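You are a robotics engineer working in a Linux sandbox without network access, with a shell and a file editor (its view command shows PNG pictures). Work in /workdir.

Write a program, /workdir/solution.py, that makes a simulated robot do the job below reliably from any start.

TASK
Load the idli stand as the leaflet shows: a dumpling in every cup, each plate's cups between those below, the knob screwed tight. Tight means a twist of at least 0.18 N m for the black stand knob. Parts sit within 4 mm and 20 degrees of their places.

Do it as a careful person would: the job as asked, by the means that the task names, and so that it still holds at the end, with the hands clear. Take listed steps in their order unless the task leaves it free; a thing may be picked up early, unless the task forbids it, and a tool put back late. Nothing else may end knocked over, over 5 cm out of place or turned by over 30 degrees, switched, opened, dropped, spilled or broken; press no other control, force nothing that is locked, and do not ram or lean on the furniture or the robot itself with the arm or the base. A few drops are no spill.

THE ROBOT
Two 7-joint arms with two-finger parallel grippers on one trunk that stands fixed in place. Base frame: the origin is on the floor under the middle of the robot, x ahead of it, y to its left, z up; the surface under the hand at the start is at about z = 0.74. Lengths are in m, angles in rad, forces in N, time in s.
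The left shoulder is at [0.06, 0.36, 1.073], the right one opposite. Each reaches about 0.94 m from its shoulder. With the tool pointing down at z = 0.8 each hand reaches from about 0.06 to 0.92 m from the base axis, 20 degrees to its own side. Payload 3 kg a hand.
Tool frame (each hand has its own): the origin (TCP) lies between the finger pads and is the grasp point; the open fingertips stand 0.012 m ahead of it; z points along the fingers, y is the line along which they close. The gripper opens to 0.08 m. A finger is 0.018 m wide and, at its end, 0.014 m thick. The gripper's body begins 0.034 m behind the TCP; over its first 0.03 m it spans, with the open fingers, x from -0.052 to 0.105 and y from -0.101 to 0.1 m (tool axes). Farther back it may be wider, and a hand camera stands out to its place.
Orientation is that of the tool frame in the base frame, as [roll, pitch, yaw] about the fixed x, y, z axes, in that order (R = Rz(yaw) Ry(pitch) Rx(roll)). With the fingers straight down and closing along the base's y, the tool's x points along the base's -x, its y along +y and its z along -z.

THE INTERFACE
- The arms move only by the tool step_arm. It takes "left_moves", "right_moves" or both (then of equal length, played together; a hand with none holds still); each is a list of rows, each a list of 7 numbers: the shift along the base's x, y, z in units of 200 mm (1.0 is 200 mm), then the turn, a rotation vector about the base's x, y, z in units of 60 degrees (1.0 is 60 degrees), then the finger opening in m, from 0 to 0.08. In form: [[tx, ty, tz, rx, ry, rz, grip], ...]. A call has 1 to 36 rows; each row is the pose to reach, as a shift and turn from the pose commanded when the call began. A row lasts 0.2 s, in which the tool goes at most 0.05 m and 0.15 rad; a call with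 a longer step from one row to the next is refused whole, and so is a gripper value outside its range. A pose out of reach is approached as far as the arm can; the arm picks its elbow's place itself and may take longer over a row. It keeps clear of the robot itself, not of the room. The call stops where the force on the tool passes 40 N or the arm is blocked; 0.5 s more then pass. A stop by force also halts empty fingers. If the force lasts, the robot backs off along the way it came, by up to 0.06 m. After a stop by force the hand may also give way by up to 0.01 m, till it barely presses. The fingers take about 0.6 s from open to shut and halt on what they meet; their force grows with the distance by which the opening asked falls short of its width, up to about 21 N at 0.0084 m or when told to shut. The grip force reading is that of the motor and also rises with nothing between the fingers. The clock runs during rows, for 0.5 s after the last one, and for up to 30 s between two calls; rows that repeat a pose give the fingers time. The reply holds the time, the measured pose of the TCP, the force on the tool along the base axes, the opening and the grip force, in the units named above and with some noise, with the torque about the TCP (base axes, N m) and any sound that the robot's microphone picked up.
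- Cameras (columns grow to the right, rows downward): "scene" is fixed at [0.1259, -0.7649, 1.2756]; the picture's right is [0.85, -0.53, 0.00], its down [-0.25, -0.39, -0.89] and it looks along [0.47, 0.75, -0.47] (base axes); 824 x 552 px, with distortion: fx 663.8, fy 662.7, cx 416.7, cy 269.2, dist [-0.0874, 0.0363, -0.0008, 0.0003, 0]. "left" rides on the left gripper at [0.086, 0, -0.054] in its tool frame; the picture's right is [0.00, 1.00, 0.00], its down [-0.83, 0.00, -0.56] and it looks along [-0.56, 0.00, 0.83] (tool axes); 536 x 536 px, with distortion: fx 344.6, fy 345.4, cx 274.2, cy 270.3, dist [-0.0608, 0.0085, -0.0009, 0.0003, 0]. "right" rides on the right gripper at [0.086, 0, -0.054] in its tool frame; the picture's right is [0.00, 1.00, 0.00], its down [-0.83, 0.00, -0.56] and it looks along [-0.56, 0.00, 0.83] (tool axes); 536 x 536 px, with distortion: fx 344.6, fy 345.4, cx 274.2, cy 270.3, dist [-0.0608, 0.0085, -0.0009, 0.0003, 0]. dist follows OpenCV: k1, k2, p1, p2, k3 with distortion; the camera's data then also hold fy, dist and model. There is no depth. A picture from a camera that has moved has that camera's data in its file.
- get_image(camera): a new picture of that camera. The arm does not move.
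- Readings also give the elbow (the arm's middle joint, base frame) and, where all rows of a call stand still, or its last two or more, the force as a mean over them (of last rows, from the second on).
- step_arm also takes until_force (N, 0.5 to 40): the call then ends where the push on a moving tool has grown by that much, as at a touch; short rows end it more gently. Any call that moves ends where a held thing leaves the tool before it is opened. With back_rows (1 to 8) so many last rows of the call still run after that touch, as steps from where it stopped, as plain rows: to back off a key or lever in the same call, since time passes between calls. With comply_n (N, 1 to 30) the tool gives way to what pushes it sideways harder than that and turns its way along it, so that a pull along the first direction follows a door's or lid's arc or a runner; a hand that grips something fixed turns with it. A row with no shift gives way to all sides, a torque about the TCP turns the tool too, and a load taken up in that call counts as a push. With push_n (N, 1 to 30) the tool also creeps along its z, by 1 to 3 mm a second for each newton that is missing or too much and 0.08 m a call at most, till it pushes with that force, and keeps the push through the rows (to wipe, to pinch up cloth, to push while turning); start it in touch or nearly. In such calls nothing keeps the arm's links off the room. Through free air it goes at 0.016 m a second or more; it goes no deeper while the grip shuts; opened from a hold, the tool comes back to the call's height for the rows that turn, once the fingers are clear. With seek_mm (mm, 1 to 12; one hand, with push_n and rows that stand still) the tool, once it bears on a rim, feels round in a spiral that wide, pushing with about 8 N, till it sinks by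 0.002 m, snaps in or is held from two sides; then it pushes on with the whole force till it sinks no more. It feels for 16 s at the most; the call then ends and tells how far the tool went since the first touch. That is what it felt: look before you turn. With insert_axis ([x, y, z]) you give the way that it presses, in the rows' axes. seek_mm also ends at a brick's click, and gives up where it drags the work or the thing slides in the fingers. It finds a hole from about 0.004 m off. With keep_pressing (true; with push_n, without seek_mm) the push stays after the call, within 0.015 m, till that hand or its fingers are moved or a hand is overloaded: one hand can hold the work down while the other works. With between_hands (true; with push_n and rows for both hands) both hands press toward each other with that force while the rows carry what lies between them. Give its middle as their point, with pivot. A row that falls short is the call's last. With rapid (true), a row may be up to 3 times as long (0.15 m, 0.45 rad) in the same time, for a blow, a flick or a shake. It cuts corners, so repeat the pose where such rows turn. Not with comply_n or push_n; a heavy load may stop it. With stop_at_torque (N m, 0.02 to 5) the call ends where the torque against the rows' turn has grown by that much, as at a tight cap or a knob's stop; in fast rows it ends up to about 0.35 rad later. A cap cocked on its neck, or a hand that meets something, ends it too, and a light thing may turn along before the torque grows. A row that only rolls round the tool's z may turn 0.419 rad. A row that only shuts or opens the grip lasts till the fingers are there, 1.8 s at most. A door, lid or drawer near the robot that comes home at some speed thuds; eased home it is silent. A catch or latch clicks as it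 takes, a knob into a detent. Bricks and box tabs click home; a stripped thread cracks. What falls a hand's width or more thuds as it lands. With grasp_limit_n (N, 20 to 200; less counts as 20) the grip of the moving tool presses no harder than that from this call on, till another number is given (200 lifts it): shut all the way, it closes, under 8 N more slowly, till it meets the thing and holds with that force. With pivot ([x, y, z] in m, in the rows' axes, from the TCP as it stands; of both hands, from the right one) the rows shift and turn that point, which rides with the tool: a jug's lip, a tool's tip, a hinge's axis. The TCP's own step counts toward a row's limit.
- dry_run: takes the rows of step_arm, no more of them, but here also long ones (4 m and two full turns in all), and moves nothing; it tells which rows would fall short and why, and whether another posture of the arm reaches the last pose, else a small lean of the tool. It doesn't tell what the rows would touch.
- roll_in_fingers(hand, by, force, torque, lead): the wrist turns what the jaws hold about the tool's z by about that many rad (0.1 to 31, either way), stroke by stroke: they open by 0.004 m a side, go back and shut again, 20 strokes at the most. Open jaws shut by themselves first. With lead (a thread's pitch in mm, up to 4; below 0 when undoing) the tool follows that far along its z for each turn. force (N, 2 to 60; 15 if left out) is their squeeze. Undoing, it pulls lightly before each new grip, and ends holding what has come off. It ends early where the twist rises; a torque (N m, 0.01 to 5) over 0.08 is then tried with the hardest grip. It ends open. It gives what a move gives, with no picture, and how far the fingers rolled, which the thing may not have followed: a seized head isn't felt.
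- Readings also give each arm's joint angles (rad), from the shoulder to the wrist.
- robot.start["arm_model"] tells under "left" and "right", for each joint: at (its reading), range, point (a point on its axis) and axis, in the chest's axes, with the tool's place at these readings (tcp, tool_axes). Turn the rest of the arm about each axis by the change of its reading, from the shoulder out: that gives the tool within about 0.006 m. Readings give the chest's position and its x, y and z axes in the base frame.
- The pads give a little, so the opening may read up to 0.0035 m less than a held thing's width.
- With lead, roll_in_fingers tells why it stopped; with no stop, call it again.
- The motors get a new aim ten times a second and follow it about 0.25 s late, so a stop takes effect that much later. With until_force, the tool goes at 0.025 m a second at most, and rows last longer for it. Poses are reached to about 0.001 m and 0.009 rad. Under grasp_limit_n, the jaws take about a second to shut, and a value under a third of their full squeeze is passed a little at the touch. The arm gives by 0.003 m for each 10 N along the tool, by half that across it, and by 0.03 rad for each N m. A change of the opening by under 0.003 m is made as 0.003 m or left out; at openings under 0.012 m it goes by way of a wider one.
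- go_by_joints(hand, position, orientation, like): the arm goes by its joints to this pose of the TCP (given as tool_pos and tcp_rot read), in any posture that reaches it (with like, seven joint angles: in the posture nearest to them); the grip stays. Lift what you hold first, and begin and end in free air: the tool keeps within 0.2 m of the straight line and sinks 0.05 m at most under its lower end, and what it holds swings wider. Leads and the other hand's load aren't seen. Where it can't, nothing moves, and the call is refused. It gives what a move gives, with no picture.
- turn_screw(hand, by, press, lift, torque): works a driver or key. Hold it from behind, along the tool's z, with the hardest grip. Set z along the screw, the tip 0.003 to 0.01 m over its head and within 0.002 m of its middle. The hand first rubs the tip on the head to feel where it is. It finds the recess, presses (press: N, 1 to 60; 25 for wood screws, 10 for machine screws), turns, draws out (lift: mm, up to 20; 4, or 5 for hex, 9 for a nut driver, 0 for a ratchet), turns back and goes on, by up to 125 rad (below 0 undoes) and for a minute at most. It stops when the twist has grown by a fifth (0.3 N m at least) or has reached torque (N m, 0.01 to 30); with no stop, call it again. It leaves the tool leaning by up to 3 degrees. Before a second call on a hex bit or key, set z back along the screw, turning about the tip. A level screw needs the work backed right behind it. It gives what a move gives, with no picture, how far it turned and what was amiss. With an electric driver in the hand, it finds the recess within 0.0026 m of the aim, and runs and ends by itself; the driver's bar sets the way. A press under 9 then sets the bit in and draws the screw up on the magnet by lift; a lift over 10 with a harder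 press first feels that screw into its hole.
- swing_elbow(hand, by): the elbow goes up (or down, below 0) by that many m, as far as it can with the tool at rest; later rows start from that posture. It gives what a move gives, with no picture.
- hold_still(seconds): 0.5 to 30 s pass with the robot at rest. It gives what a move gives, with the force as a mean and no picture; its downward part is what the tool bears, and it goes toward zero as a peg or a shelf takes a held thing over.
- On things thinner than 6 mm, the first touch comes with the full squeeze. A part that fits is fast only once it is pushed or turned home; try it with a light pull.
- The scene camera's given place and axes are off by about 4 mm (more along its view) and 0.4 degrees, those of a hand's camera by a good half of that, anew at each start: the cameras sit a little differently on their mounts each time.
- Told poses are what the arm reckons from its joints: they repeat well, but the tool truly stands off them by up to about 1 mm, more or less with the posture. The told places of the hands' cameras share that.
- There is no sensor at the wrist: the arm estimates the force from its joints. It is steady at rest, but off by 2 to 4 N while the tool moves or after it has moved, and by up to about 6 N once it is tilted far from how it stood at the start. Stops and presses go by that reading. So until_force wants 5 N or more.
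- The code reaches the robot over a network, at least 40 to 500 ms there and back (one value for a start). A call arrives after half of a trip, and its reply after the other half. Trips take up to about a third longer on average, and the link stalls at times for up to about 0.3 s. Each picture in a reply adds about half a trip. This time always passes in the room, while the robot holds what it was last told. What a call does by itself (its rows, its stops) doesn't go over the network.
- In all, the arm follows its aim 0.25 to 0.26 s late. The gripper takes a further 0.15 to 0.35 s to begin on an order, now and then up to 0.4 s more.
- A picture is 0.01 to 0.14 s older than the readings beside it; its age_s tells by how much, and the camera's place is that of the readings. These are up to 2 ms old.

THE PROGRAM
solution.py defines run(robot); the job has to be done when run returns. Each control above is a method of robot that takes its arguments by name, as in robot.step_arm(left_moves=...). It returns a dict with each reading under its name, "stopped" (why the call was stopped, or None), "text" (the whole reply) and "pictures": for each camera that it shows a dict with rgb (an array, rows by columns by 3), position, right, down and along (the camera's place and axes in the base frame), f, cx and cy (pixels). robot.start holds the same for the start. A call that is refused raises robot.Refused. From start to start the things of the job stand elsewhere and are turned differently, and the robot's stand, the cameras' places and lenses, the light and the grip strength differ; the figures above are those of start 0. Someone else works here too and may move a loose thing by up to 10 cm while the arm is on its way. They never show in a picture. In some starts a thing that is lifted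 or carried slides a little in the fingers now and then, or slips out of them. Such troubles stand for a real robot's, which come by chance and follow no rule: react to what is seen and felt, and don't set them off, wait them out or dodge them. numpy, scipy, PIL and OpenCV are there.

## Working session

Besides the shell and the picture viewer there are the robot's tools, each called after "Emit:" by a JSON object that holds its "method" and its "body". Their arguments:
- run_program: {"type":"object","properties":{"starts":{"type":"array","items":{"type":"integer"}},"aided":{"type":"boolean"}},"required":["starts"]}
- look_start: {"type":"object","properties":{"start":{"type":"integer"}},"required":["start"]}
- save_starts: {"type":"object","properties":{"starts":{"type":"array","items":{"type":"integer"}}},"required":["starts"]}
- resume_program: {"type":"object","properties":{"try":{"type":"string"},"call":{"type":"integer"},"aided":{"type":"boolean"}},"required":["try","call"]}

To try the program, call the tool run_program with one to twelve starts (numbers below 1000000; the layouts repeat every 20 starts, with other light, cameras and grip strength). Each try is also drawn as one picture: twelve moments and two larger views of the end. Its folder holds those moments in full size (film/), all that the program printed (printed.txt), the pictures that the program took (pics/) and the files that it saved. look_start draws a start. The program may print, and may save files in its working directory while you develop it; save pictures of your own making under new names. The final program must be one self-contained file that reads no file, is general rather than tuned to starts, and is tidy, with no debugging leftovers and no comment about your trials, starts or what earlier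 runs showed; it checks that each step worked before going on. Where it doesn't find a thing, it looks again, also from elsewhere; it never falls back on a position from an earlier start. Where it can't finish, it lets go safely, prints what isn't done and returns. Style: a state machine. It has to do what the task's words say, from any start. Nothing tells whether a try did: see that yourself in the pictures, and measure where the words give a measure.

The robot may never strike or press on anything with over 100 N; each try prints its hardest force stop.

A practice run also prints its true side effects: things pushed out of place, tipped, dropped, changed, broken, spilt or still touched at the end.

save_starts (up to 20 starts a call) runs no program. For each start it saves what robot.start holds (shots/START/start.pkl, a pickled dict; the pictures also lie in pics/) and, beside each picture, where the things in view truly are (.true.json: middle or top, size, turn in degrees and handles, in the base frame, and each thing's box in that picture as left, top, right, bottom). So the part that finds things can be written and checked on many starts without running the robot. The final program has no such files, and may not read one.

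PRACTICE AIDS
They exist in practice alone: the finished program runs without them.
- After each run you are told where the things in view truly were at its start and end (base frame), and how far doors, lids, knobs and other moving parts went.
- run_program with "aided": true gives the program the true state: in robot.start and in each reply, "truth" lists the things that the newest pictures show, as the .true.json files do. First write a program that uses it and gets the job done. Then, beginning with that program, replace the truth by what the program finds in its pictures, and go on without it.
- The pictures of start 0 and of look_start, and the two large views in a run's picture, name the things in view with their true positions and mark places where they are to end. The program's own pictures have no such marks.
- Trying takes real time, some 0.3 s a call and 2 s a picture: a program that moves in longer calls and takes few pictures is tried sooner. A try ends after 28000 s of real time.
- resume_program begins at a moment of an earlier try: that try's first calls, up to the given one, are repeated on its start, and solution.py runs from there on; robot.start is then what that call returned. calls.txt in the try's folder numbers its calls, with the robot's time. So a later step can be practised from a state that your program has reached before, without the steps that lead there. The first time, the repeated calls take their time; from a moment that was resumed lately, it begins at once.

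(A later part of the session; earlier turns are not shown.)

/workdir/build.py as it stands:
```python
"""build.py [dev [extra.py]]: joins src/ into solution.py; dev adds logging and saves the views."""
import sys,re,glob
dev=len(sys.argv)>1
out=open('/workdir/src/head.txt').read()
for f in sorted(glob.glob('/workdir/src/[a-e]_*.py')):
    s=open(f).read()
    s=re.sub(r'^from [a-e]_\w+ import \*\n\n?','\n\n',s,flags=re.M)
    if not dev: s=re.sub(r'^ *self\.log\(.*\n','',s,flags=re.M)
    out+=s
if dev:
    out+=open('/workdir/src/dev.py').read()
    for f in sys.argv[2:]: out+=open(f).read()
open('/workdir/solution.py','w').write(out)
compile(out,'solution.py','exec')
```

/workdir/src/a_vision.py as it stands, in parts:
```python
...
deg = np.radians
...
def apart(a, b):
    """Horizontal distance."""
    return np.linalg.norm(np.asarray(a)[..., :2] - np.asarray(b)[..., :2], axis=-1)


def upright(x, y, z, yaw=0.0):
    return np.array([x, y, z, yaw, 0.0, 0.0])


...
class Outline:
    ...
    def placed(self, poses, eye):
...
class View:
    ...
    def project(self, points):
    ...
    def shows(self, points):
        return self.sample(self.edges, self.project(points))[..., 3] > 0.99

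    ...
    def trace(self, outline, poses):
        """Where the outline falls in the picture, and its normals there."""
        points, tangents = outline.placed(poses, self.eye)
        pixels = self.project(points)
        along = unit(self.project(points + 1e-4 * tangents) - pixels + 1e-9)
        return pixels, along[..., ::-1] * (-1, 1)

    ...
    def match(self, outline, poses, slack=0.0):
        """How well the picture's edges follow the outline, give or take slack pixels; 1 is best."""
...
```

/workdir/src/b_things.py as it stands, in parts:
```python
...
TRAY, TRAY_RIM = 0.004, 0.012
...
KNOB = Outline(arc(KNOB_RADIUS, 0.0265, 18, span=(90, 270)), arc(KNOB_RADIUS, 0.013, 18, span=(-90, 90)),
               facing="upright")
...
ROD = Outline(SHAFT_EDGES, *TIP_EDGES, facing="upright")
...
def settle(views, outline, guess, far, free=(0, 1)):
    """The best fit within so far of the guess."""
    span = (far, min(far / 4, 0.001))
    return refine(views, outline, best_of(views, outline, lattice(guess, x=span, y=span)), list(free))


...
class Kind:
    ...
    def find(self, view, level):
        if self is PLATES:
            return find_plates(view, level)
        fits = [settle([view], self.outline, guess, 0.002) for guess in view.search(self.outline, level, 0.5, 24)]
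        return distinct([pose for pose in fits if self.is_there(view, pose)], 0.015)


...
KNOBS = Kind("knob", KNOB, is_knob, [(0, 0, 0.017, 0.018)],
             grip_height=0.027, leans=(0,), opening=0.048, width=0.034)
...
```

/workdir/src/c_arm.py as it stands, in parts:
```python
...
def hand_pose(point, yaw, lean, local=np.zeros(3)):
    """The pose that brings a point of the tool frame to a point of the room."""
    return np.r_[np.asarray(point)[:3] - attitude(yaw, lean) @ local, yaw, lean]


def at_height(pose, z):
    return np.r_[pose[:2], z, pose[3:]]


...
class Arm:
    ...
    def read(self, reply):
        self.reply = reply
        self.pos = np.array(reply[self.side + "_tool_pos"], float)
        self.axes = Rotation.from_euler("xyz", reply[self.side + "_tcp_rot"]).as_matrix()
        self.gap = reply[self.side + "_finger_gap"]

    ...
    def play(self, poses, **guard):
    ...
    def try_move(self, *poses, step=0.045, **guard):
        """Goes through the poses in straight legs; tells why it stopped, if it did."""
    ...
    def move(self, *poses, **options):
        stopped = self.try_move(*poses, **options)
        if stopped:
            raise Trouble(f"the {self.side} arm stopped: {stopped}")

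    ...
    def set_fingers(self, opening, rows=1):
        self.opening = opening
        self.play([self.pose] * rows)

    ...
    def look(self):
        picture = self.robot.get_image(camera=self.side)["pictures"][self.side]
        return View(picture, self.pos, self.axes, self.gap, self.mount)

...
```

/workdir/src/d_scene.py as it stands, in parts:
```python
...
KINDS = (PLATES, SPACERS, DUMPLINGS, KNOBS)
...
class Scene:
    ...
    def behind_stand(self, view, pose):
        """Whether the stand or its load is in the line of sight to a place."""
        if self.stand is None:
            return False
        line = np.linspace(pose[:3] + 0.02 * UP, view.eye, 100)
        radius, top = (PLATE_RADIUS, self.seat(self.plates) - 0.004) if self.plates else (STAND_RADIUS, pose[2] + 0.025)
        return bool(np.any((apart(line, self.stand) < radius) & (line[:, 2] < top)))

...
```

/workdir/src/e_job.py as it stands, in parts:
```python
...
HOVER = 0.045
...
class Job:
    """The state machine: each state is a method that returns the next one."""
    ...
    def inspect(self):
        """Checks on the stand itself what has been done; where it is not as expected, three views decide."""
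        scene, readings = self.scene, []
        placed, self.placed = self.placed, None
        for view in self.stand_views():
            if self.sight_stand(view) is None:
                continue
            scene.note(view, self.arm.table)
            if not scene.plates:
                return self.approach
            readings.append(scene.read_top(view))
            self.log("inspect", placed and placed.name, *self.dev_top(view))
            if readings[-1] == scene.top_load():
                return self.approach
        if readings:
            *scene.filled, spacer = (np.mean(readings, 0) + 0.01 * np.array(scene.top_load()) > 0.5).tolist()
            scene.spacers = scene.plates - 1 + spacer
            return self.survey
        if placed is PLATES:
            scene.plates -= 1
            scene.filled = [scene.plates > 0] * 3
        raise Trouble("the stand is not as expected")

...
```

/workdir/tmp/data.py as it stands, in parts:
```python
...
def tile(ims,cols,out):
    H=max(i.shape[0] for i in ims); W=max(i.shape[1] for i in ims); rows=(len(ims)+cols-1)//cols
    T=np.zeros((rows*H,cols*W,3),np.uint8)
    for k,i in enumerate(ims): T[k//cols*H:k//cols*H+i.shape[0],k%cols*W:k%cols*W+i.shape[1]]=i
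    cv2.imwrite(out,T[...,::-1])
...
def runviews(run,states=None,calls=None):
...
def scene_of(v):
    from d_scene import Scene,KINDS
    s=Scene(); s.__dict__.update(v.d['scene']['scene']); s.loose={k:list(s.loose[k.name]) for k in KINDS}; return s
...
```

Emit:
{"method": "resume_program", "body": {"try": "014_start3", "call": 70}}

```text
start 3: the program ran to its end; ended at 362 s after 184 calls; force stops 0; side effects: dumpling broken; picture: runs/016_start3/film.png
truly, at the start (base frame, m): idli stand middle [0.538, 0.02, 0.826], turned -100.0 degrees; idli plate middle [0.402, 0.369, 0.756], turned -89.0 degrees; rice dumpling middle [0.455, 0.243, 0.761], turned -89.0 degrees; rice dumpling middle [0.53, 0.244, 0.761], turned -39.0 degrees; rice dumpling middle [0.605, 0.244, 0.761], turned 11.0 degrees; steel spacer middle [0.365, 0.24, 0.754], turned -89.0 degrees; idli plate middle [0.42, -0.328, 0.756], turned -79.0 degrees; rice dumpling middle [0.481, -0.205, 0.761], turned -74.0 degrees; rice dumpling middle [0.556, -0.211, 0.761], turned -24.0 degrees; rice dumpling middle [0.63, -0.216, 0.761], turned 26.0 degrees; steel spacer middle [0.391, -0.197, 0.754], turned -94.0 degrees; idli plate middle [0.576, 0.371, 0.756], turned -59.0 degrees; rice dumpling middle [0.456, 0.173, 0.761], turned -49.0 degrees; rice dumpling middle [0.531, 0.174, 0.761], turned 1.0 degrees; rice dumpling middle [0.606, 0.174, 0.761], turned 51.0 degrees; steel spacer middle [0.441, 0.033, 0.75], turned 165.0 degrees
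truly, at the end (base frame, m): idli stand middle [0.537, 0.019, 0.826], turned -100.0 degrees; idli plate middle [0.402, 0.369, 0.756], turned -89.0 degrees; rice dumpling middle [0.455, 0.244, 0.761], turned -90.0 degrees; rice dumpling middle [0.531, 0.244, 0.761], turned -38.0 degrees; rice dumpling middle [0.605, 0.244, 0.761], turned 10.0 degrees; steel spacer middle [0.365, 0.24, 0.754], turned -89.0 degrees; idli plate middle [0.42, -0.328, 0.756], turned -79.0 degrees; rice dumpling middle [0.481, -0.205, 0.761], turned -74.0 degrees; rice dumpling middle [0.556, -0.211, 0.761], turned -24.0 degrees; rice dumpling middle [0.63, -0.216, 0.761], turned 26.0 degrees; steel spacer middle [0.391, -0.197, 0.754], turned -94.0 degrees; idli plate middle [0.537, 0.019, 0.77], turned -89.0 degrees; rice dumpling middle [0.456, 0.173, 0.761], turned -50.0 degrees; rice dumpling middle [0.531, 0.174, 0.761], turned 1.0 degrees; rice dumpling middle [0.606, 0.174, 0.761], turned 50.0 degrees; steel spacer middle [0.441, 0.033, 0.75], turned 165.0 degrees
```

```bash
cd /workdir; grep -v '!' runs/$(ls runs | tail -1)/log.txt | wc -l;  grep -v '  ! ' runs/$(ls runs | tail -1)/log.txt | cut -c1-200; cd tmp; cat > t18.py <<'E'
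from data import *
V=list(runviews(sys.argv[1])); ims=[cv2.resize(v.picture['rgb'][230:480,150:400],(300,300)) for v in V]
tile([ims[k] for j in range(3) for k in range(j,len(ims),3)],len(ims)//3,'m.png')
E
python t18.py 16
```

```text
29
  76 33.5/1.7 33.5/1.7 33.5/1.5
  80 33.0/2.7 33.0/2.4! 33.0/2.0
  84 33.5/2.3 33.5/2.2 33.5/1.8
  88 33.0/2.1 33.0/1.9! 33.0/2.2
  95 33.6/1.6 33.5/1.8 33.5/1.3 up 33.5/1.3 33.5/1.4
 104 33.2/2.2 33.2/2.5 33.2/2.4
 108 33.2/0.7! 33.5/2.6 33.5/2.6
 112 33.2/2.3 33.2/2.2 33.2/2.5
 116 33.7/1.8 33.7/1.8 33.7/2.0
 123 33.5/2.7 33.5/2.3 33.5/2.3 up 33.5/2.1 33.5/2.0
 132 32.6/0.1! 32.9/1.2 32.9/1.4
 136 33.2/0.7 33.2/0.9 33.2/1.4
 140 32.8/0.8! 32.9/0.7 32.9/1.0
 144 33.2/0.9 33.2/1.2 33.2/0.5
 151 32.3/23.8! 33.5/0.6 32.8/0.0 up 33.0/0.5 33.0/0.6
 160 33.6/1.9 33.6/1.8 33.6/2.4
 164 33.3/2.3 33.3/2.1 33.3/2.2
 168 33.5/1.6! 33.5/1.9 33.5/1.9
 172 33.2/2.1 33.2/2.5 33.2/2.3
 179 33.3/1.5! 33.5/2.5 33.5/2.7 up 33.5/2.4 33.5/2.4
 188 33.7/2.1 27.3/13.3! 33.5/0.9
 192 32.8/1.1 32.8/0.5 32.8/0.7
 196 32.8/0.4 32.8/0.9 32.8/0.4
 200 33.0/0.7 33.0/0.0 33.0/0.2
 207 33.0/0.9 33.0/0.5 33.0/0.5 up 33.0/0.7 33.0/0.0
 216 33.6/1.7 33.5/1.4 33.6/1.5
 220 33.0/1.8 33.0/1.8! 33.0/1.4
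 224 33.6/1.8 33.6/1.1 33.6/1.8
 228 33.2/2.1 33.0/2.2 33.0/1.6
 235 33.6/1.6 33.6/1.0 33.6/1.5 up 33.6/1.8 33.7/2.3
 240 empty 32.6/0.1
 242 empty 32.6/0.0
 244 empty 32.6/0.1
 246 empty 32.6/0.1
 248 empty 32.6/0.0
 250 empty 32.6/0.0
 252 empty 32.6/0.0
 254 empty 32.6/0.1
cpu 1
```

View /workdir/tmp/m.png

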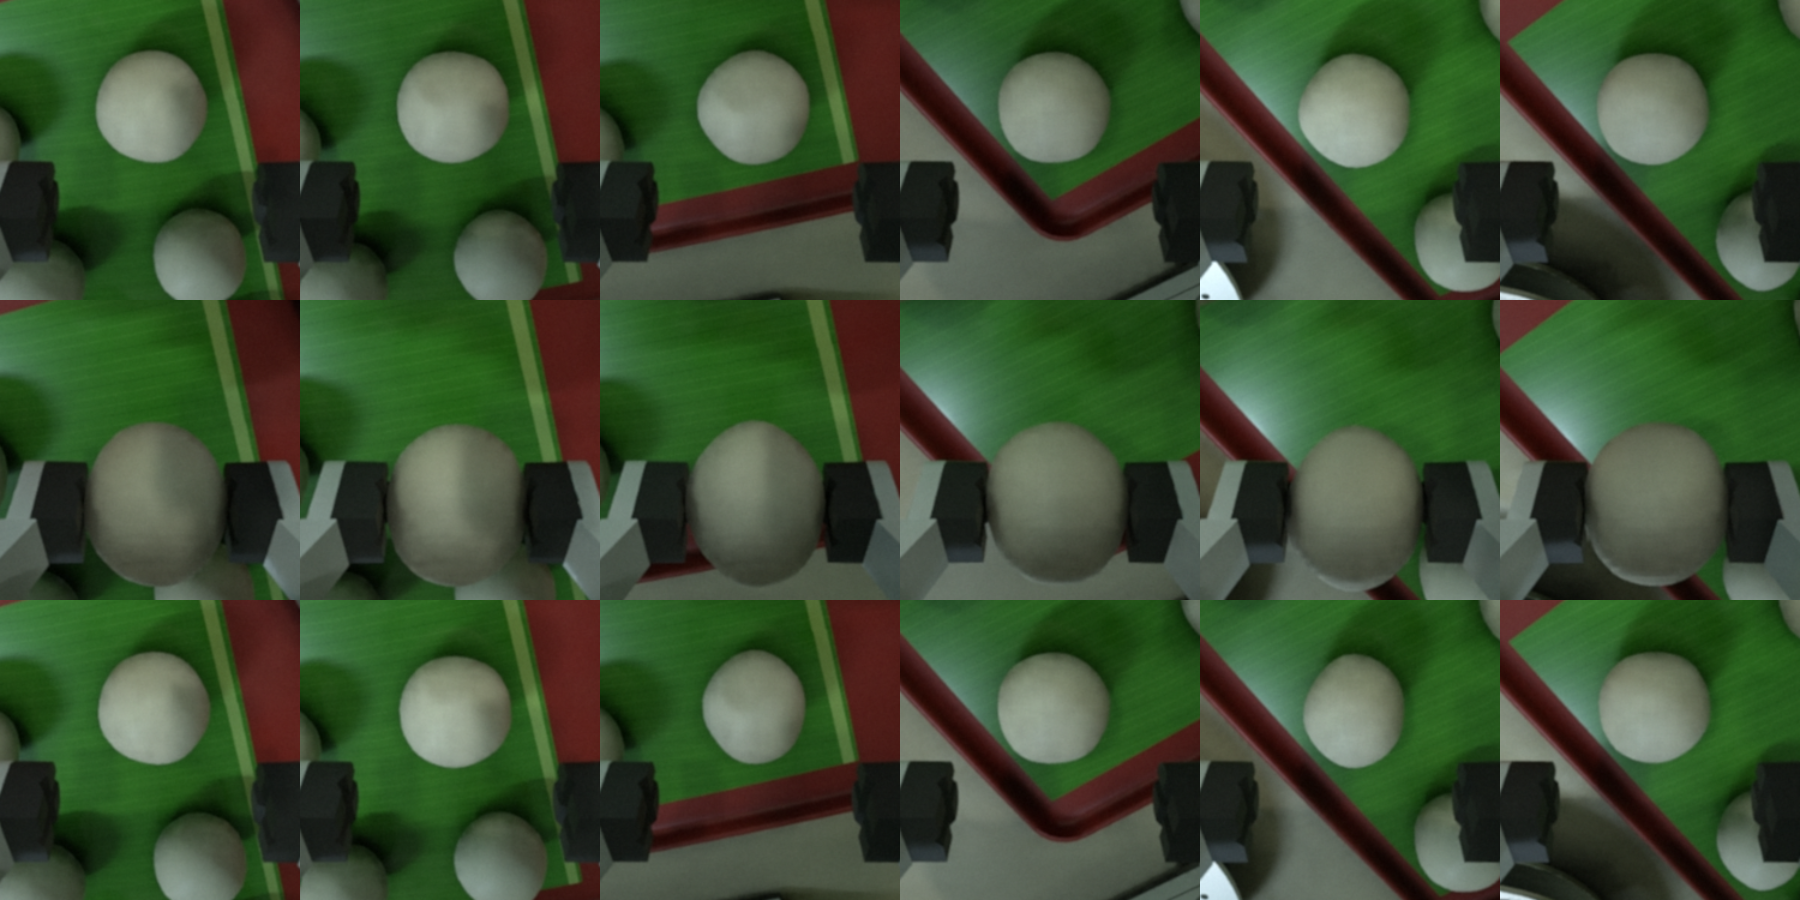

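```bash
cd /workdir; cat > tmp/x1.py <<'E'
ASK=0.0345
def exp(self):
    arm=self.arm
    def show(): 
        r=arm.reply; return f"{arm.gap*1e3:.1f}/{r[arm.side+'_gripper_force']}{'!' if r['stopped'] else ''}"
    def A(g): arm.set_fingers(0.05,2); arm.set_fingers(ASK,2)
    def B(g): arm.set_fingers(0.05,1); arm.set_fingers(0.038,2); arm.set_fingers(ASK,2)
    def C(g): arm.set_fingers(0.07,2); arm.set_fingers(ASK,2)
    def D(g):
        arm.set_fingers(0.05,2); arm.opening=ASK; arm.play([arm.pose]*2,grasp_limit_n=20)
    def E(g):
        arm.opening=0.05; arm.play([at_height(g,g[2]+0.002)]*2); arm.opening=ASK; arm.play([at_height(g,g[2]+0.001),g,g,g])
    def F(g):
        arm.set_fingers(0.05,2); arm.move(at_height(g,g[2]+0.025)); arm.set_fingers(ASK,2); arm.try_move(g,step=0.006)
    for (p,yaw),m in zip((((0.4545,0.2435),-15),((0.530,0.244),-15),((0.605,0.244),-15),((0.606,0.174),-35),((0.530,0.174),-35),((0.456,0.173),-35)),(A,B,C,E,F,D)):
        g=hand_pose(np.r_[p,arm.table+TRAY+0.023],deg(yaw),deg(12)); arm.opening=0.05
        arm.move(at_height(arm.pose,g[2]+HOVER),at_height(g,g[2]+HOVER)); arm.look()
        arm.move(g,step=0.02); o=[]
        for k in range(14 if m is not F else 5):
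            m(g); a=show(); arm.set_fingers(ASK,2); o.append(a+'>'+show())
        self.log(m.__name__,*o)
        s=arm.try_move(at_height(g,g[2]+0.03)); arm.look(); arm.try_move(g,step=0.01); arm.set_fingers(0.05,2)
        arm.move(at_height(g,g[2]+HOVER)); arm.look()
Job.exp=exp
E
python build.py dev tmp/x1.py tmp/resume.py
```

```text
(no output)
```

Emit:
{"method": "resume_program", "body": {"try": "014_start3", "call": 70}}

```text
start 3: the program ran to its end; ended at 528 s after 303 calls; force stops 0; side effects: none; picture: runs/017_start3/film.png
truly, at the start (base frame, m): idli stand middle [0.538, 0.02, 0.826], turned -100.0 degrees; idli plate middle [0.402, 0.369, 0.756], turned -89.0 degrees; rice dumpling middle [0.455, 0.243, 0.761], turned -89.0 degrees; rice dumpling middle [0.53, 0.244, 0.761], turned -39.0 degrees; rice dumpling middle [0.605, 0.244, 0.761], turned 11.0 degrees; steel spacer middle [0.365, 0.24, 0.754], turned -89.0 degrees; idli plate middle [0.42, -0.328, 0.756], turned -79.0 degrees; rice dumpling middle [0.481, -0.205, 0.761], turned -74.0 degrees; rice dumpling middle [0.556, -0.211, 0.761], turned -24.0 degrees; rice dumpling middle [0.63, -0.216, 0.761], turned 26.0 degrees; steel spacer middle [0.391, -0.197, 0.754], turned -94.0 degrees; idli plate middle [0.576, 0.371, 0.756], turned -59.0 degrees; rice dumpling middle [0.456, 0.173, 0.761], turned -49.0 degrees; rice dumpling middle [0.531, 0.174, 0.761], turned 1.0 degrees; rice dumpling middle [0.606, 0.174, 0.761], turned 51.0 degrees; steel spacer middle [0.441, 0.033, 0.75], turned 165.0 degrees
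truly, at the end (base frame, m): idli stand middle [0.537, 0.019, 0.826], turned -100.0 degrees; idli plate middle [0.402, 0.369, 0.756], turned -89.0 degrees; rice dumpling middle [0.456, 0.243, 0.761], turned -90.0 degrees; rice dumpling middle [0.53, 0.244, 0.761], turned -39.0 degrees; rice dumpling middle [0.606, 0.244, 0.761], turned 10.0 degrees; steel spacer middle [0.365, 0.24, 0.754], turned -89.0 degrees; idli plate middle [0.42, -0.328, 0.756], turned -79.0 degrees; rice dumpling middle [0.481, -0.205, 0.761], turned -74.0 degrees; rice dumpling middle [0.556, -0.211, 0.761], turned -24.0 degrees; rice dumpling middle [0.63, -0.216, 0.761], turned 26.0 degrees; steel spacer middle [0.391, -0.197, 0.754], turned -94.0 degrees; idli plate middle [0.537, 0.019, 0.77], turned -89.0 degrees; rice dumpling middle [0.455, 0.173, 0.761], turned -50.0 degrees; rice dumpling middle [0.53, 0.175, 0.761], turned 10.0 degrees; rice dumpling middle [0.604, 0.175, 0.761], turned 48.0 degrees; steel spacer middle [0.441, 0.033, 0.75], turned 165.0 degrees
```

```bash
cd /workdir; grep -v '  ! ' runs/$(ls runs | tail -1)/log.txt | cut -c1-400; cd tmp; python t18.py 17
```

```text
 115 A 34.3/1.4!>34.3/0.2 34.6/1.5>34.6/0.9! 34.9/0.6>34.9/1.1 27.7/9.0!>34.9/0.0 34.9/0.0>34.9/0.1 34.9/0.1>34.9/0.1 34.9/0.0>34.9/0.1 34.9/0.1>34.9/0.0 34.9/0.0>34.9/0.0 34.9/0.0>34.9/0.1 34.9/0.0>34.9/0.1 34.9/0.0>34.9/0.1 34.9/0.1>34.9/0.1 34.9/0.1>34.9/0.0
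 180 B 34.6/6.8>32.3/3.6! 35.0/1.3>35.0/1.5 34.3/8.8>34.4/0.0! 34.4/0.8>34.4/0.0 34.7/0.4>34.7/0.3 33.0/6.6>34.0/0.2 34.4/1.4>34.4/0.0! 34.6/1.1>34.4/0.0 34.7/0.8>34.7/0.6 27.7/9.6>34.3/0.4 34.4/0.5>34.4/0.5 34.6/0.6>34.6/0.0 34.7/0.6>34.7/0.1 32.8/1.4>32.8/1.2
 231 C 34.3/0.6!>34.4/0.3 28.6/0.4>34.9/0.1 32.9/2.0>32.8/1.4 32.8/1.2>32.8/1.1 32.8/1.6>32.8/1.4 32.8/1.5>32.8/1.8 32.8/1.6>32.8/1.2 32.9/1.6>32.8/1.4 32.8/1.8>32.8/1.3 32.8/1.2>32.8/1.4 32.8/1.9>32.8/1.3 32.8/1.8>32.8/1.3 32.8/2.1>32.8/1.3 32.8/1.7>35.7/0.1
 282 E 32.3/3.8!>34.9/1.0 32.3/3.5!>28.7/12.1 33.0/1.1>32.9/1.8 33.2/2.0>33.2/1.7 34.4/0.5!>34.4/1.3 34.6/0.7>34.6/0.7! 34.9/0.9>34.9/0.6 33.0/1.8>32.9/2.0 33.0/1.3>33.0/1.3 34.4/1.1!>34.3/0.4 34.4/0.7!>34.4/0.6 34.7/1.1>34.7/1.1 32.8/1.8>32.8/1.6 32.9/1.6>32.8/1.3
 316 F 35.0/1.7>34.7/0.6 34.7/0.2>34.7/0.5 30.2/0.6>34.4/1.0 34.9/1.5>34.7/0.9 34.2/0.5>34.3/0.8
 367 D 34.9/1.2>34.7/0.9 33.5/7.9>32.1/3.0! 34.9/1.5>34.9/1.3 28.3/12.4!>34.9/0.6 32.9/2.3>35.7/0.1 32.8/2.0>35.6/0.0 35.0/1.1>35.0/1.1 32.9/2.3>32.8/1.8 32.9/3.1>35.7/0.0 32.9/2.8>35.6/0.1 34.9/1.6>34.9/1.2 33.0/2.2>35.6/0.1 35.0/1.2>35.0/1.3 32.9/1.9>35.7/0.0
cpu 1
```

View /workdir/tmp/m.png

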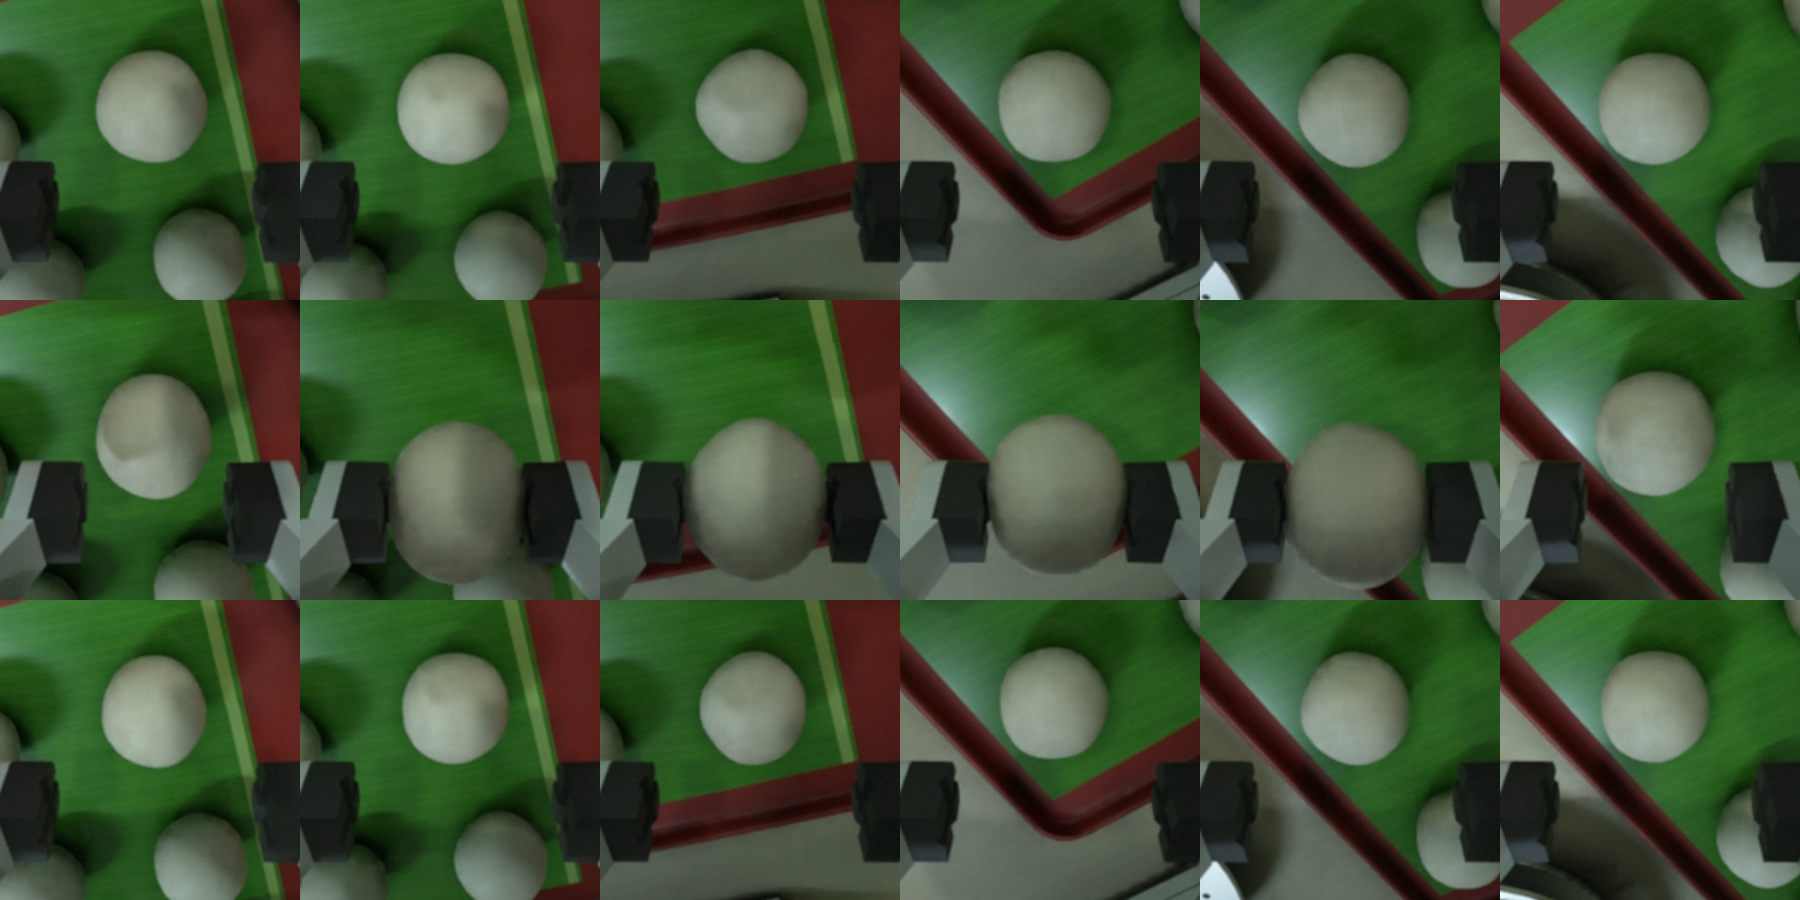

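```bash
cd /workdir; cat > tmp/x1.py <<'E'
def exp(self):
    arm=self.arm; R=self.robot
    def rows(gs,move=0):
        t=arm.reply['t']; arm.read(R.step_arm(left_moves=[[0,0,(move*((k+1)%2) if k<len(gs)-1 or len(gs)%2==0 else 0)/0.2,0,0,0,g*1e-3] for k,g in enumerate(gs)])); return f"{arm.gap*1e3:.1f}({arm.reply['t']-t:.1f})"
    arm.move(at_height(arm.pose,0.86))
    for start in (50,44):
        o=[]
        for ask in np.arange(32,36.1,0.5):
            a=rows([start]*2); o.append(f"{ask}:{a[:4]}>"+rows([ask]*2)+rows([ask]*2)[:4])
        self.log('still',start,*o)
    o=[]
    for ask in np.arange(32,36.1,0.5):
        a=rows([50]*2); o.append(f"{ask}:{a[:4]}>"+rows([ask]*6,0.002)+rows([ask]*2)[:4])
    self.log('moving',*o)
    for move in (0,0.002):
      for n in (1,2):
        o=[]
        for b in (33.5,34,34.4,35,35.5):
            a=rows([50]*2); o.append(f"{b}:{a[:4]}>"+rows([33]*n+[b]*(6-n),move)+rows([b]*2)[:4])
        self.log('two',move,n,*o)
    rows([50]*2); rows([40]*2); self.log('small',*[f"{g}:"+rows([g]*2) for g in (39.5,39,38.5,38,37.5,37,36.5,36,35.5,35,34.5,34,34.5,35,35.5,36,36.5,37,37.5)])
    rows([50]*2); self.log('ramp',*[rows([50]*2)+'>'+rows(list(np.arange(49,e-0.01,-1.0))+[e]*2) for e in (36,35,34,33)])
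Job.exp=exp
E
python build.py dev tmp/x1.py tmp/resume.py
```

```text
(no output)
```

Emit:
{"method": "resume_program", "body": {"try": "014_start3", "call": 70}}

```text
start 3: the program ran to its end; ended at 393 s after 172 calls; force stops 0; side effects: none; picture: runs/018_start3/film.png
truly, at the start (base frame, m): idli stand middle [0.538, 0.02, 0.826], turned -100.0 degrees; idli plate middle [0.402, 0.369, 0.756], turned -89.0 degrees; rice dumpling middle [0.455, 0.243, 0.761], turned -89.0 degrees; rice dumpling middle [0.53, 0.244, 0.761], turned -39.0 degrees; rice dumpling middle [0.605, 0.244, 0.761], turned 11.0 degrees; steel spacer middle [0.365, 0.24, 0.754], turned -89.0 degrees; idli plate middle [0.42, -0.328, 0.756], turned -79.0 degrees; rice dumpling middle [0.481, -0.205, 0.761], turned -74.0 degrees; rice dumpling middle [0.556, -0.211, 0.761], turned -24.0 degrees; rice dumpling middle [0.63, -0.216, 0.761], turned 26.0 degrees; steel spacer middle [0.391, -0.197, 0.754], turned -94.0 degrees; idli plate middle [0.576, 0.371, 0.756], turned -59.0 degrees; rice dumpling middle [0.456, 0.173, 0.761], turned -49.0 degrees; rice dumpling middle [0.531, 0.174, 0.761], turned 1.0 degrees; rice dumpling middle [0.606, 0.174, 0.761], turned 51.0 degrees; steel spacer middle [0.441, 0.033, 0.75], turned 165.0 degrees
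truly, at the end (base frame, m): idli stand middle [0.537, 0.019, 0.826], turned -100.0 degrees; idli plate middle [0.402, 0.369, 0.756], turned -89.0 degrees; rice dumpling middle [0.455, 0.243, 0.761], turned -89.0 degrees; rice dumpling middle [0.53, 0.244, 0.761], turned -39.0 degrees; rice dumpling middle [0.605, 0.244, 0.761], turned 11.0 degrees; steel spacer middle [0.365, 0.24, 0.754], turned -89.0 degrees; idli plate middle [0.42, -0.328, 0.756], turned -79.0 degrees; rice dumpling middle [0.481, -0.205, 0.761], turned -74.0 degrees; rice dumpling middle [0.556, -0.211, 0.761], turned -24.0 degrees; rice dumpling middle [0.63, -0.216, 0.761], turned 26.0 degrees; steel spacer middle [0.391, -0.197, 0.754], turned -94.0 degrees; idli plate middle [0.537, 0.019, 0.77], turned -89.0 degrees; rice dumpling middle [0.456, 0.173, 0.761], turned -49.0 degrees; rice dumpling middle [0.531, 0.174, 0.761], turned 1.0 degrees; rice dumpling middle [0.606, 0.174, 0.761], turned 51.0 degrees; steel spacer middle [0.441, 0.033, 0.75], turned 165.0 degrees
```

```bash
cd /workdir; grep -v '  ! ' runs/$(ls runs | tail -1)/log.txt | cut -c1-400
```

```text
  98 still 50 32.0:50.0>32.1(1.5)32.1 32.5:50.0>32.1(1.5)32.1 33.0:50.0>33.0(1.5)33.0 33.5:50.0>34.0(1.5)34.0 34.0:50.0>34.0(1.4)34.0 34.5:50.0>34.0(1.3)34.0 35.0:50.0>35.0(1.4)35.0 35.5:50.0>36.0(1.3)36.0 36.0:50.0>36.0(1.4)36.0
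 125 still 44 32.0:44.0>32.1(1.5)32.1 32.5:44.0>32.1(1.5)32.1 33.0:44.0>33.0(1.5)33.0 33.5:44.0>34.0(1.5)34.0 34.0:44.0>34.0(1.5)34.0 34.5:44.0>34.0(1.4)34.0 35.0:44.0>35.0(1.3)35.0 35.5:44.0>36.0(1.5)36.0 36.0:44.0>36.0(1.3)36.0
 152 moving 32.0:50.0>32.1(1.9)32.1 32.5:50.0>32.1(1.9)32.1 33.0:50.0>33.0(1.8)33.0 33.5:50.0>34.0(1.9)34.0 34.0:50.0>34.0(1.9)34.0 34.5:50.0>34.0(1.9)34.0 35.0:50.0>35.0(1.9)35.0 35.5:50.0>36.0(2.0)36.0 36.0:50.0>36.0(1.9)36.0
 167 two 0 1 33.5:50.0>33.0(2.3)33.0 34:50.0>33.0(2.3)33.0 34.4:50.0>33.0(2.1)33.0 35:50.0>36.0(2.3)36.0 35.5:50.0>36.0(2.2)36.0
 182 two 0 2 33.5:50.0>33.0(2.3)33.0 34:50.0>33.0(2.3)33.0 34.4:50.0>33.0(2.3)33.0 35:50.0>36.0(2.8)36.0 35.5:50.0>36.0(2.3)36.0
 197 two 0.002 1 33.5:50.0>33.0(1.8)33.0 34:50.0>34.0(1.9)34.0 34.4:50.0>34.0(1.9)34.0 35:50.0>35.0(1.8)35.0 35.5:50.0>36.0(1.9)36.0
 212 two 0.002 2 33.5:50.0>33.0(1.9)33.0 34:50.0>33.0(1.9)33.0 34.4:50.0>34.9(1.9)34.9 35:49.8>35.8(2.4)35.8 35.5:49.8>36.0(1.9)36.0
 233 small 39.5:40.0(1.1) 39:40.0(1.0) 38.5:40.0(1.1) 38:37.0(1.6) 37.5:37.0(1.1) 37:37.0(1.1) 36.5:37.0(1.1) 36:37.0(1.1) 35.5:37.0(1.1) 35:34.0(1.6) 34.5:34.0(1.1) 34:34.0(1.1) 34.5:34.0(1.1) 35:34.0(1.1) 35.5:34.0(1.1) 36:37.0(1.1) 36.5:37.0(1.1) 37:37.0(1.1) 37.5:37.0(1.0)
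 242 ramp 50.0(1.1)>36.0(4.1) 50.0(1.5)>34.0(4.6) 50.0(1.3)>33.0(4.5) 50.0(1.4)>34.4(4.7)
cpu 0
```

```bash
cd /workdir; cat > tmp/x1.py <<'E'
def exp(self):
    arm=self.arm; R=self.robot
    def show(): 
        r=arm.reply; return f"{arm.gap*1e3:.1f}/{r[arm.side+'_gripper_force']}{'!' if r['stopped'] else ''}"
    def rows(gs,move=0):
        arm.read(R.step_arm(left_moves=[[0,0,(move*((k+1)%2))/0.2,0,0,0,g*1e-3] for k,g in enumerate(gs)])); arm.opening=gs[-1]*1e-3; return show()
    def G(): return rows([37]*2)+'>'+rows([35]*2)+'>'+rows([35]*2)
    def H(): return rows([34,34,35,35,35,35],0.0005)+'>'+rows([35]*2)
    def I(): return rows([38]*2)+'>'+rows([36]*2)+'>'+rows([36]*2)
    for (p,yaw),m in zip((((0.4545,0.2435),-15),((0.530,0.244),-15),((0.605,0.244),-15),((0.606,0.174),-35),((0.530,0.174),-35),((0.456,0.173),-35)),(G,G,H,H,I,G)):
        g=hand_pose(np.r_[p,arm.table+TRAY+0.023],deg(yaw),deg(12)); arm.opening=0.05
        arm.move(at_height(arm.pose,g[2]+HOVER),at_height(g,g[2]+HOVER)); arm.look()
        arm.move(g,step=0.02); o=[]
        for k in range(12):
            rows([50]*2); o.append(m())
        self.log(m.__name__,*o)
        s=arm.try_move(at_height(g,g[2]+0.03)); arm.look(); arm.try_move(g,step=0.01); arm.set_fingers(0.05,2)
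        arm.move(at_height(g,g[2]+HOVER)); arm.look()
Job.exp=exp
E
python build.py dev tmp/x1.py tmp/resume.py
```

```text
(no output)
```

Emit:
{"method": "resume_program", "body": {"try": "014_start3", "call": 70}}

```text
start 3: the program ran to its end; ended at 552 s after 318 calls; force stops 0; side effects: none; picture: runs/019_start3/film.png
truly, at the start (base frame, m): idli stand middle [0.538, 0.02, 0.826], turned -100.0 degrees; idli plate middle [0.402, 0.369, 0.756], turned -89.0 degrees; rice dumpling middle [0.455, 0.243, 0.761], turned -89.0 degrees; rice dumpling middle [0.53, 0.244, 0.761], turned -39.0 degrees; rice dumpling middle [0.605, 0.244, 0.761], turned 11.0 degrees; steel spacer middle [0.365, 0.24, 0.754], turned -89.0 degrees; idli plate middle [0.42, -0.328, 0.756], turned -79.0 degrees; rice dumpling middle [0.481, -0.205, 0.761], turned -74.0 degrees; rice dumpling middle [0.556, -0.211, 0.761], turned -24.0 degrees; rice dumpling middle [0.63, -0.216, 0.761], turned 26.0 degrees; steel spacer middle [0.391, -0.197, 0.754], turned -94.0 degrees; idli plate middle [0.576, 0.371, 0.756], turned -59.0 degrees; rice dumpling middle [0.456, 0.173, 0.761], turned -49.0 degrees; rice dumpling middle [0.531, 0.174, 0.761], turned 1.0 degrees; rice dumpling middle [0.606, 0.174, 0.761], turned 51.0 degrees; steel spacer middle [0.441, 0.033, 0.75], turned 165.0 degrees
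truly, at the end (base frame, m): idli stand middle [0.537, 0.019, 0.826], turned -100.0 degrees; idli plate middle [0.402, 0.369, 0.756], turned -89.0 degrees; rice dumpling middle [0.455, 0.244, 0.761], turned -90.0 degrees; rice dumpling middle [0.531, 0.245, 0.761], turned -38.0 degrees; rice dumpling middle [0.606, 0.244, 0.761], turned 10.0 degrees; steel spacer middle [0.365, 0.24, 0.754], turned -89.0 degrees; idli plate middle [0.42, -0.328, 0.756], turned -79.0 degrees; rice dumpling middle [0.481, -0.205, 0.761], turned -74.0 degrees; rice dumpling middle [0.556, -0.211, 0.761], turned -24.0 degrees; rice dumpling middle [0.63, -0.216, 0.761], turned 26.0 degrees; steel spacer middle [0.391, -0.197, 0.754], turned -94.0 degrees; idli plate middle [0.537, 0.019, 0.77], turned -89.0 degrees; rice dumpling middle [0.457, 0.174, 0.761], turned -50.0 degrees; rice dumpling middle [0.531, 0.174, 0.761], turned 1.0 degrees; rice dumpling middle [0.606, 0.175, 0.761], turned 50.0 degrees; steel spacer middle [0.441, 0.033, 0.75], turned 165.0 degrees
```

```bash
cd /workdir; grep -v '  ! ' runs/$(ls runs | tail -1)/log.txt | cut -c1-500
```

```text
 121 G 37.0/0.0>34.4/1.1!>34.3/0.7 37.2/0.1>34.6/1.5!>34.6/0.8 36.7/0.2>29.7/14.4!>34.9/0.0 36.8/0.0>36.8/0.0>36.8/0.1 36.8/0.0>36.8/0.1>36.8/0.1 36.8/0.1>36.8/0.1>36.8/0.1 36.8/0.1>36.8/0.1>36.8/0.1 36.8/0.1>36.8/0.1>36.8/0.0 36.8/0.1>36.8/0.1>36.8/0.0 36.8/0.1>36.8/0.0>36.8/0.0 36.8/0.1>36.8/0.1>36.8/0.0 36.8/0.0>36.8/0.0>36.8/0.1
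 178 G 37.0/0.6>28.8/11.9!>35.0/1.0 37.0/0.0>34.2/0.4>34.2/0.4 37.2/0.0>34.4/1.6>34.4/0.7 37.4/0.0>34.7/1.0!>34.6/0.5 36.5/0.1>36.5/0.1>36.5/0.0 36.5/0.0>36.5/0.0>36.5/0.1 36.5/0.0>36.5/0.1>36.5/0.0 36.5/0.0>36.5/0.0>36.5/0.0 36.5/0.1>36.5/0.2>36.5/0.1 36.5/0.1>36.5/0.0>36.5/0.1 36.5/0.1>36.5/0.2>36.5/0.0 36.5/0.1>36.5/0.1>36.5/0.1
 223 H 34.2/1.7>34.2/1.7 34.6/1.0>34.6/1.0 34.2/2.2>34.2/1.7 34.4/1.0>34.4/1.7 34.0/2.1>34.0/2.2 34.4/1.8>34.4/1.6 34.9/1.0>34.9/1.2 34.3/1.7>34.3/1.6 34.7/1.2>34.7/1.0 34.2/2.1>34.2/1.5 34.6/1.9>34.6/1.7 34.2/0.8>34.2/1.2
 268 H 34.4/1.4>34.4/1.9 34.0/1.9>34.0/1.4 34.4/1.6>34.4/0.9 34.9/1.0>34.9/1.2 34.3/1.4>34.3/2.2 34.7/2.0>34.7/2.1 34.2/2.0>34.2/2.2 34.6/0.9>34.6/1.8 34.2/1.3>34.2/2.1 34.4/1.7>34.4/1.4 34.0/1.5>34.0/1.8 34.4/1.5>34.4/1.5
 325 I 38.4/0.1>35.7/0.7!>35.7/0.4 37.7/0.3>36.1/0.0>36.3/0.2 38.2/0.0>35.3/0.3>35.3/0.9 38.4/0.0>35.6/0.9>35.4/0.9 38.4/0.0>35.6/0.4>35.6/0.5 37.5/0.0>37.5/0.1>37.5/0.2 37.5/0.1>37.5/0.0>37.5/0.1 37.5/0.0>37.5/0.0>37.5/0.1 37.5/0.1>37.5/0.1>37.5/0.1 37.5/0.1>37.5/0.1>37.5/0.0 37.5/0.1>37.5/0.0>37.5/0.2 37.5/0.1>37.5/0.1>37.5/0.0
 382 G 37.5/0.1>34.9/1.1!>34.9/1.1 37.0/0.0>34.7/0.0>34.9/0.7 37.0/0.1>34.2/1.4>34.2/0.6 37.1/0.1>34.4/0.8>34.3/0.6 37.2/0.1>34.4/0.8>34.4/0.7 37.5/0.0>34.7/0.4>34.7/1.2 36.7/0.1>36.7/0.1>36.7/0.1 36.7/0.2>36.7/0.2>36.7/0.1 36.7/0.0>36.7/0.1>36.7/0.1 36.7/0.0>36.7/0.0>36.7/0.1 36.7/0.0>36.7/0.1>36.7/0.0 36.7/0.0>36.7/0.1>36.7/0.1
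cpu 1
```

```bash
cd /workdir/tmp; cat > t19.py <<'E'
from data import *
from d_scene import *
ims=[]
for run in sys.argv[1:]:
  last=None
  for v in runviews(run):
    s=scene_of(v); n=[len(s.loose[k]) for k in KINDS]
    if v.d['call']>470: break
    if last and any(a<b for a,b in zip(n,last[0])) and last[1].d['state'] not in('approach',): print(run,last[1].d['call'],last[1].d['state'],last[0],n)
    last=n,v
    if v.d['state']=='sight' and v.d['scene']['load']['kind'] in('plate','knob'):
        u=v.project(s.stand[:3]+[0,0,0.15]); im=cv2.resize(cv2.getRectSubPix(v.picture['rgb'],(160,160),tuple(map(float,u))),(400,400),interpolation=cv2.INTER_CUBIC)
        for q in v.trace(ROD,s.stand)[0][0]: cv2.circle(im,tuple(int(x) for x in (q-u)*2.5+200),0,(255,0,0),-1)
        cv2.putText(im,f"{run} {v.d['call']}",(1,15),0,0.5,(0,255,255),1); ims.append(im)
tile(ims,5,'m.png')
E
python t19.py 014_start0 014_start3
```

```text
014_start0 43 survey [4, 3, 14, 1] [4, 3, 14, 0]
014_start0 47 inspect [4, 3, 14, 1] [4, 3, 14, 0]
014_start0 101 inspect [3, 3, 12, 0] [2, 3, 11, 0]
014_start0 141 inspect [2, 2, 11, 0] [1, 2, 11, 1]
014_start0 161 inspect [0, 2, 11, 1] [0, 2, 9, 1]
014_start0 235 survey [0, 2, 6, 1] [1, 1, 6, 1]
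014_start0 248 survey [2, 1, 8, 1] [2, 1, 8, 0]
014_start0 309 inspect [1, 1, 7, 1] [0, 1, 7, 1]
014_start0 326 inspect [0, 1, 6, 1] [0, 1, 6, 0]
014_start0 361 inspect [0, 0, 4, 1] [0, 0, 4, 0]
014_start0 380 inspect [1, 0, 6, 1] [1, 0, 5, 1]
014_start0 399 inspect [0, 0, 5, 1] [0, 0, 3, 1]
014_start0 448 inspect [0, 0, 1, 1] [0, 0, 0, 1]
014_start3 84 inspect [3, 3, 11, 3] [2, 4, 11, 2]
014_start3 118 inspect [2, 4, 9, 3] [2, 4, 10, 2]
014_start3 141 inspect [2, 3, 10, 2] [2, 3, 9, 2]
014_start3 181 inspect [1, 3, 8, 1] [0, 3, 8, 1]
014_start3 205 survey [1, 3, 8, 1] [2, 2, 8, 1]
014_start3 216 survey [2, 2, 9, 1] [2, 2, 8, 1]
014_start3 222 inspect [2, 2, 8, 3] [2, 2, 8, 1]
014_start3 320 inspect [1, 1, 7, 1] [1, 1, 6, 1]
```

View /workdir/tmp/m.png

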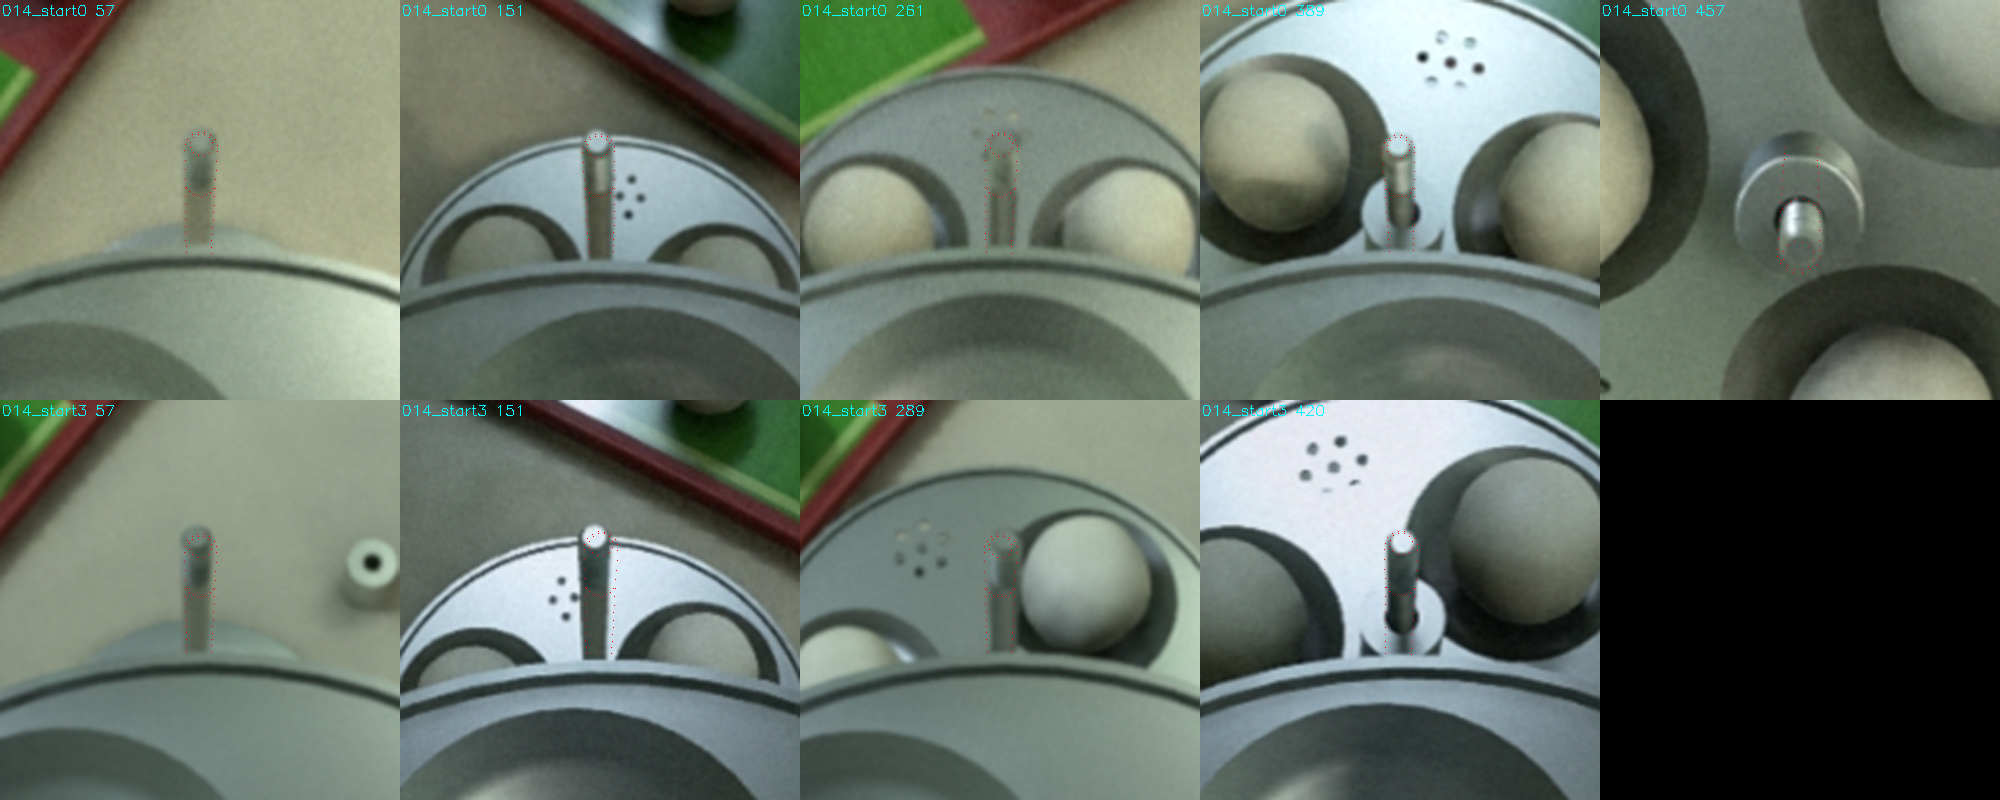

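```bash
cd /workdir/tmp; cat > t20.py <<'E'
from data import *
from d_scene import *
ims=[]
for run,K in (('014_start0',(0.44,-0.081)),('014_start3',(0.396,-0.134))):
  for v in runviews(run,states=['survey','inspect','approach']):
    if v.d['call']>340: break
    T=upright(*K,v.table+TRAY); F=KNOBS.find(v,v.table+TRAY); s=scene_of(v)
    items=[(p,'F') for p in F if apart(p,T)>0.01]
    if v.shows(KNOB.placed(T,v.eye)[0][0]).all() and not s.behind_stand(v,T): items.append((settle([v],KNOB,T,0.004),'ok' if any(apart(p,T)<0.01 for p in F) else 'miss'))
    for p,tag in items:
        u=v.project(p[:3]+[0,0,0.02]); d=np.linalg.norm(v.eye-p[:3]); w=int(v.lens[0,0]*0.035/d)
        im=cv2.resize(cv2.getRectSubPix(v.picture['rgb'],(2*w,2*w),tuple(map(float,u))),(120,120),interpolation=cv2.INTER_CUBIC)
        for q in v.trace(KNOB,p)[0][0]: cv2.circle(im,tuple(int(x) for x in (q-u)*60/w+60),0,(0,255,0),-1)
        cv2.putText(im,f"{tag} {v.d['call']} {v.match(KNOB,p)[0]:.2f}",(1,10),0,0.38,(0,255,255),1); cv2.putText(im,f"{d:.2f} {np.degrees(np.arccos((v.eye-p[:3])[2]/d)):.0f}",(1,116),0,0.38,(0,255,255),1); ims.append((tag,im))
tile([i for t,i in sorted(ims,key=lambda a:a[0])],14,'m.png')
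E
python t20.py
```

```text
(no output)
```

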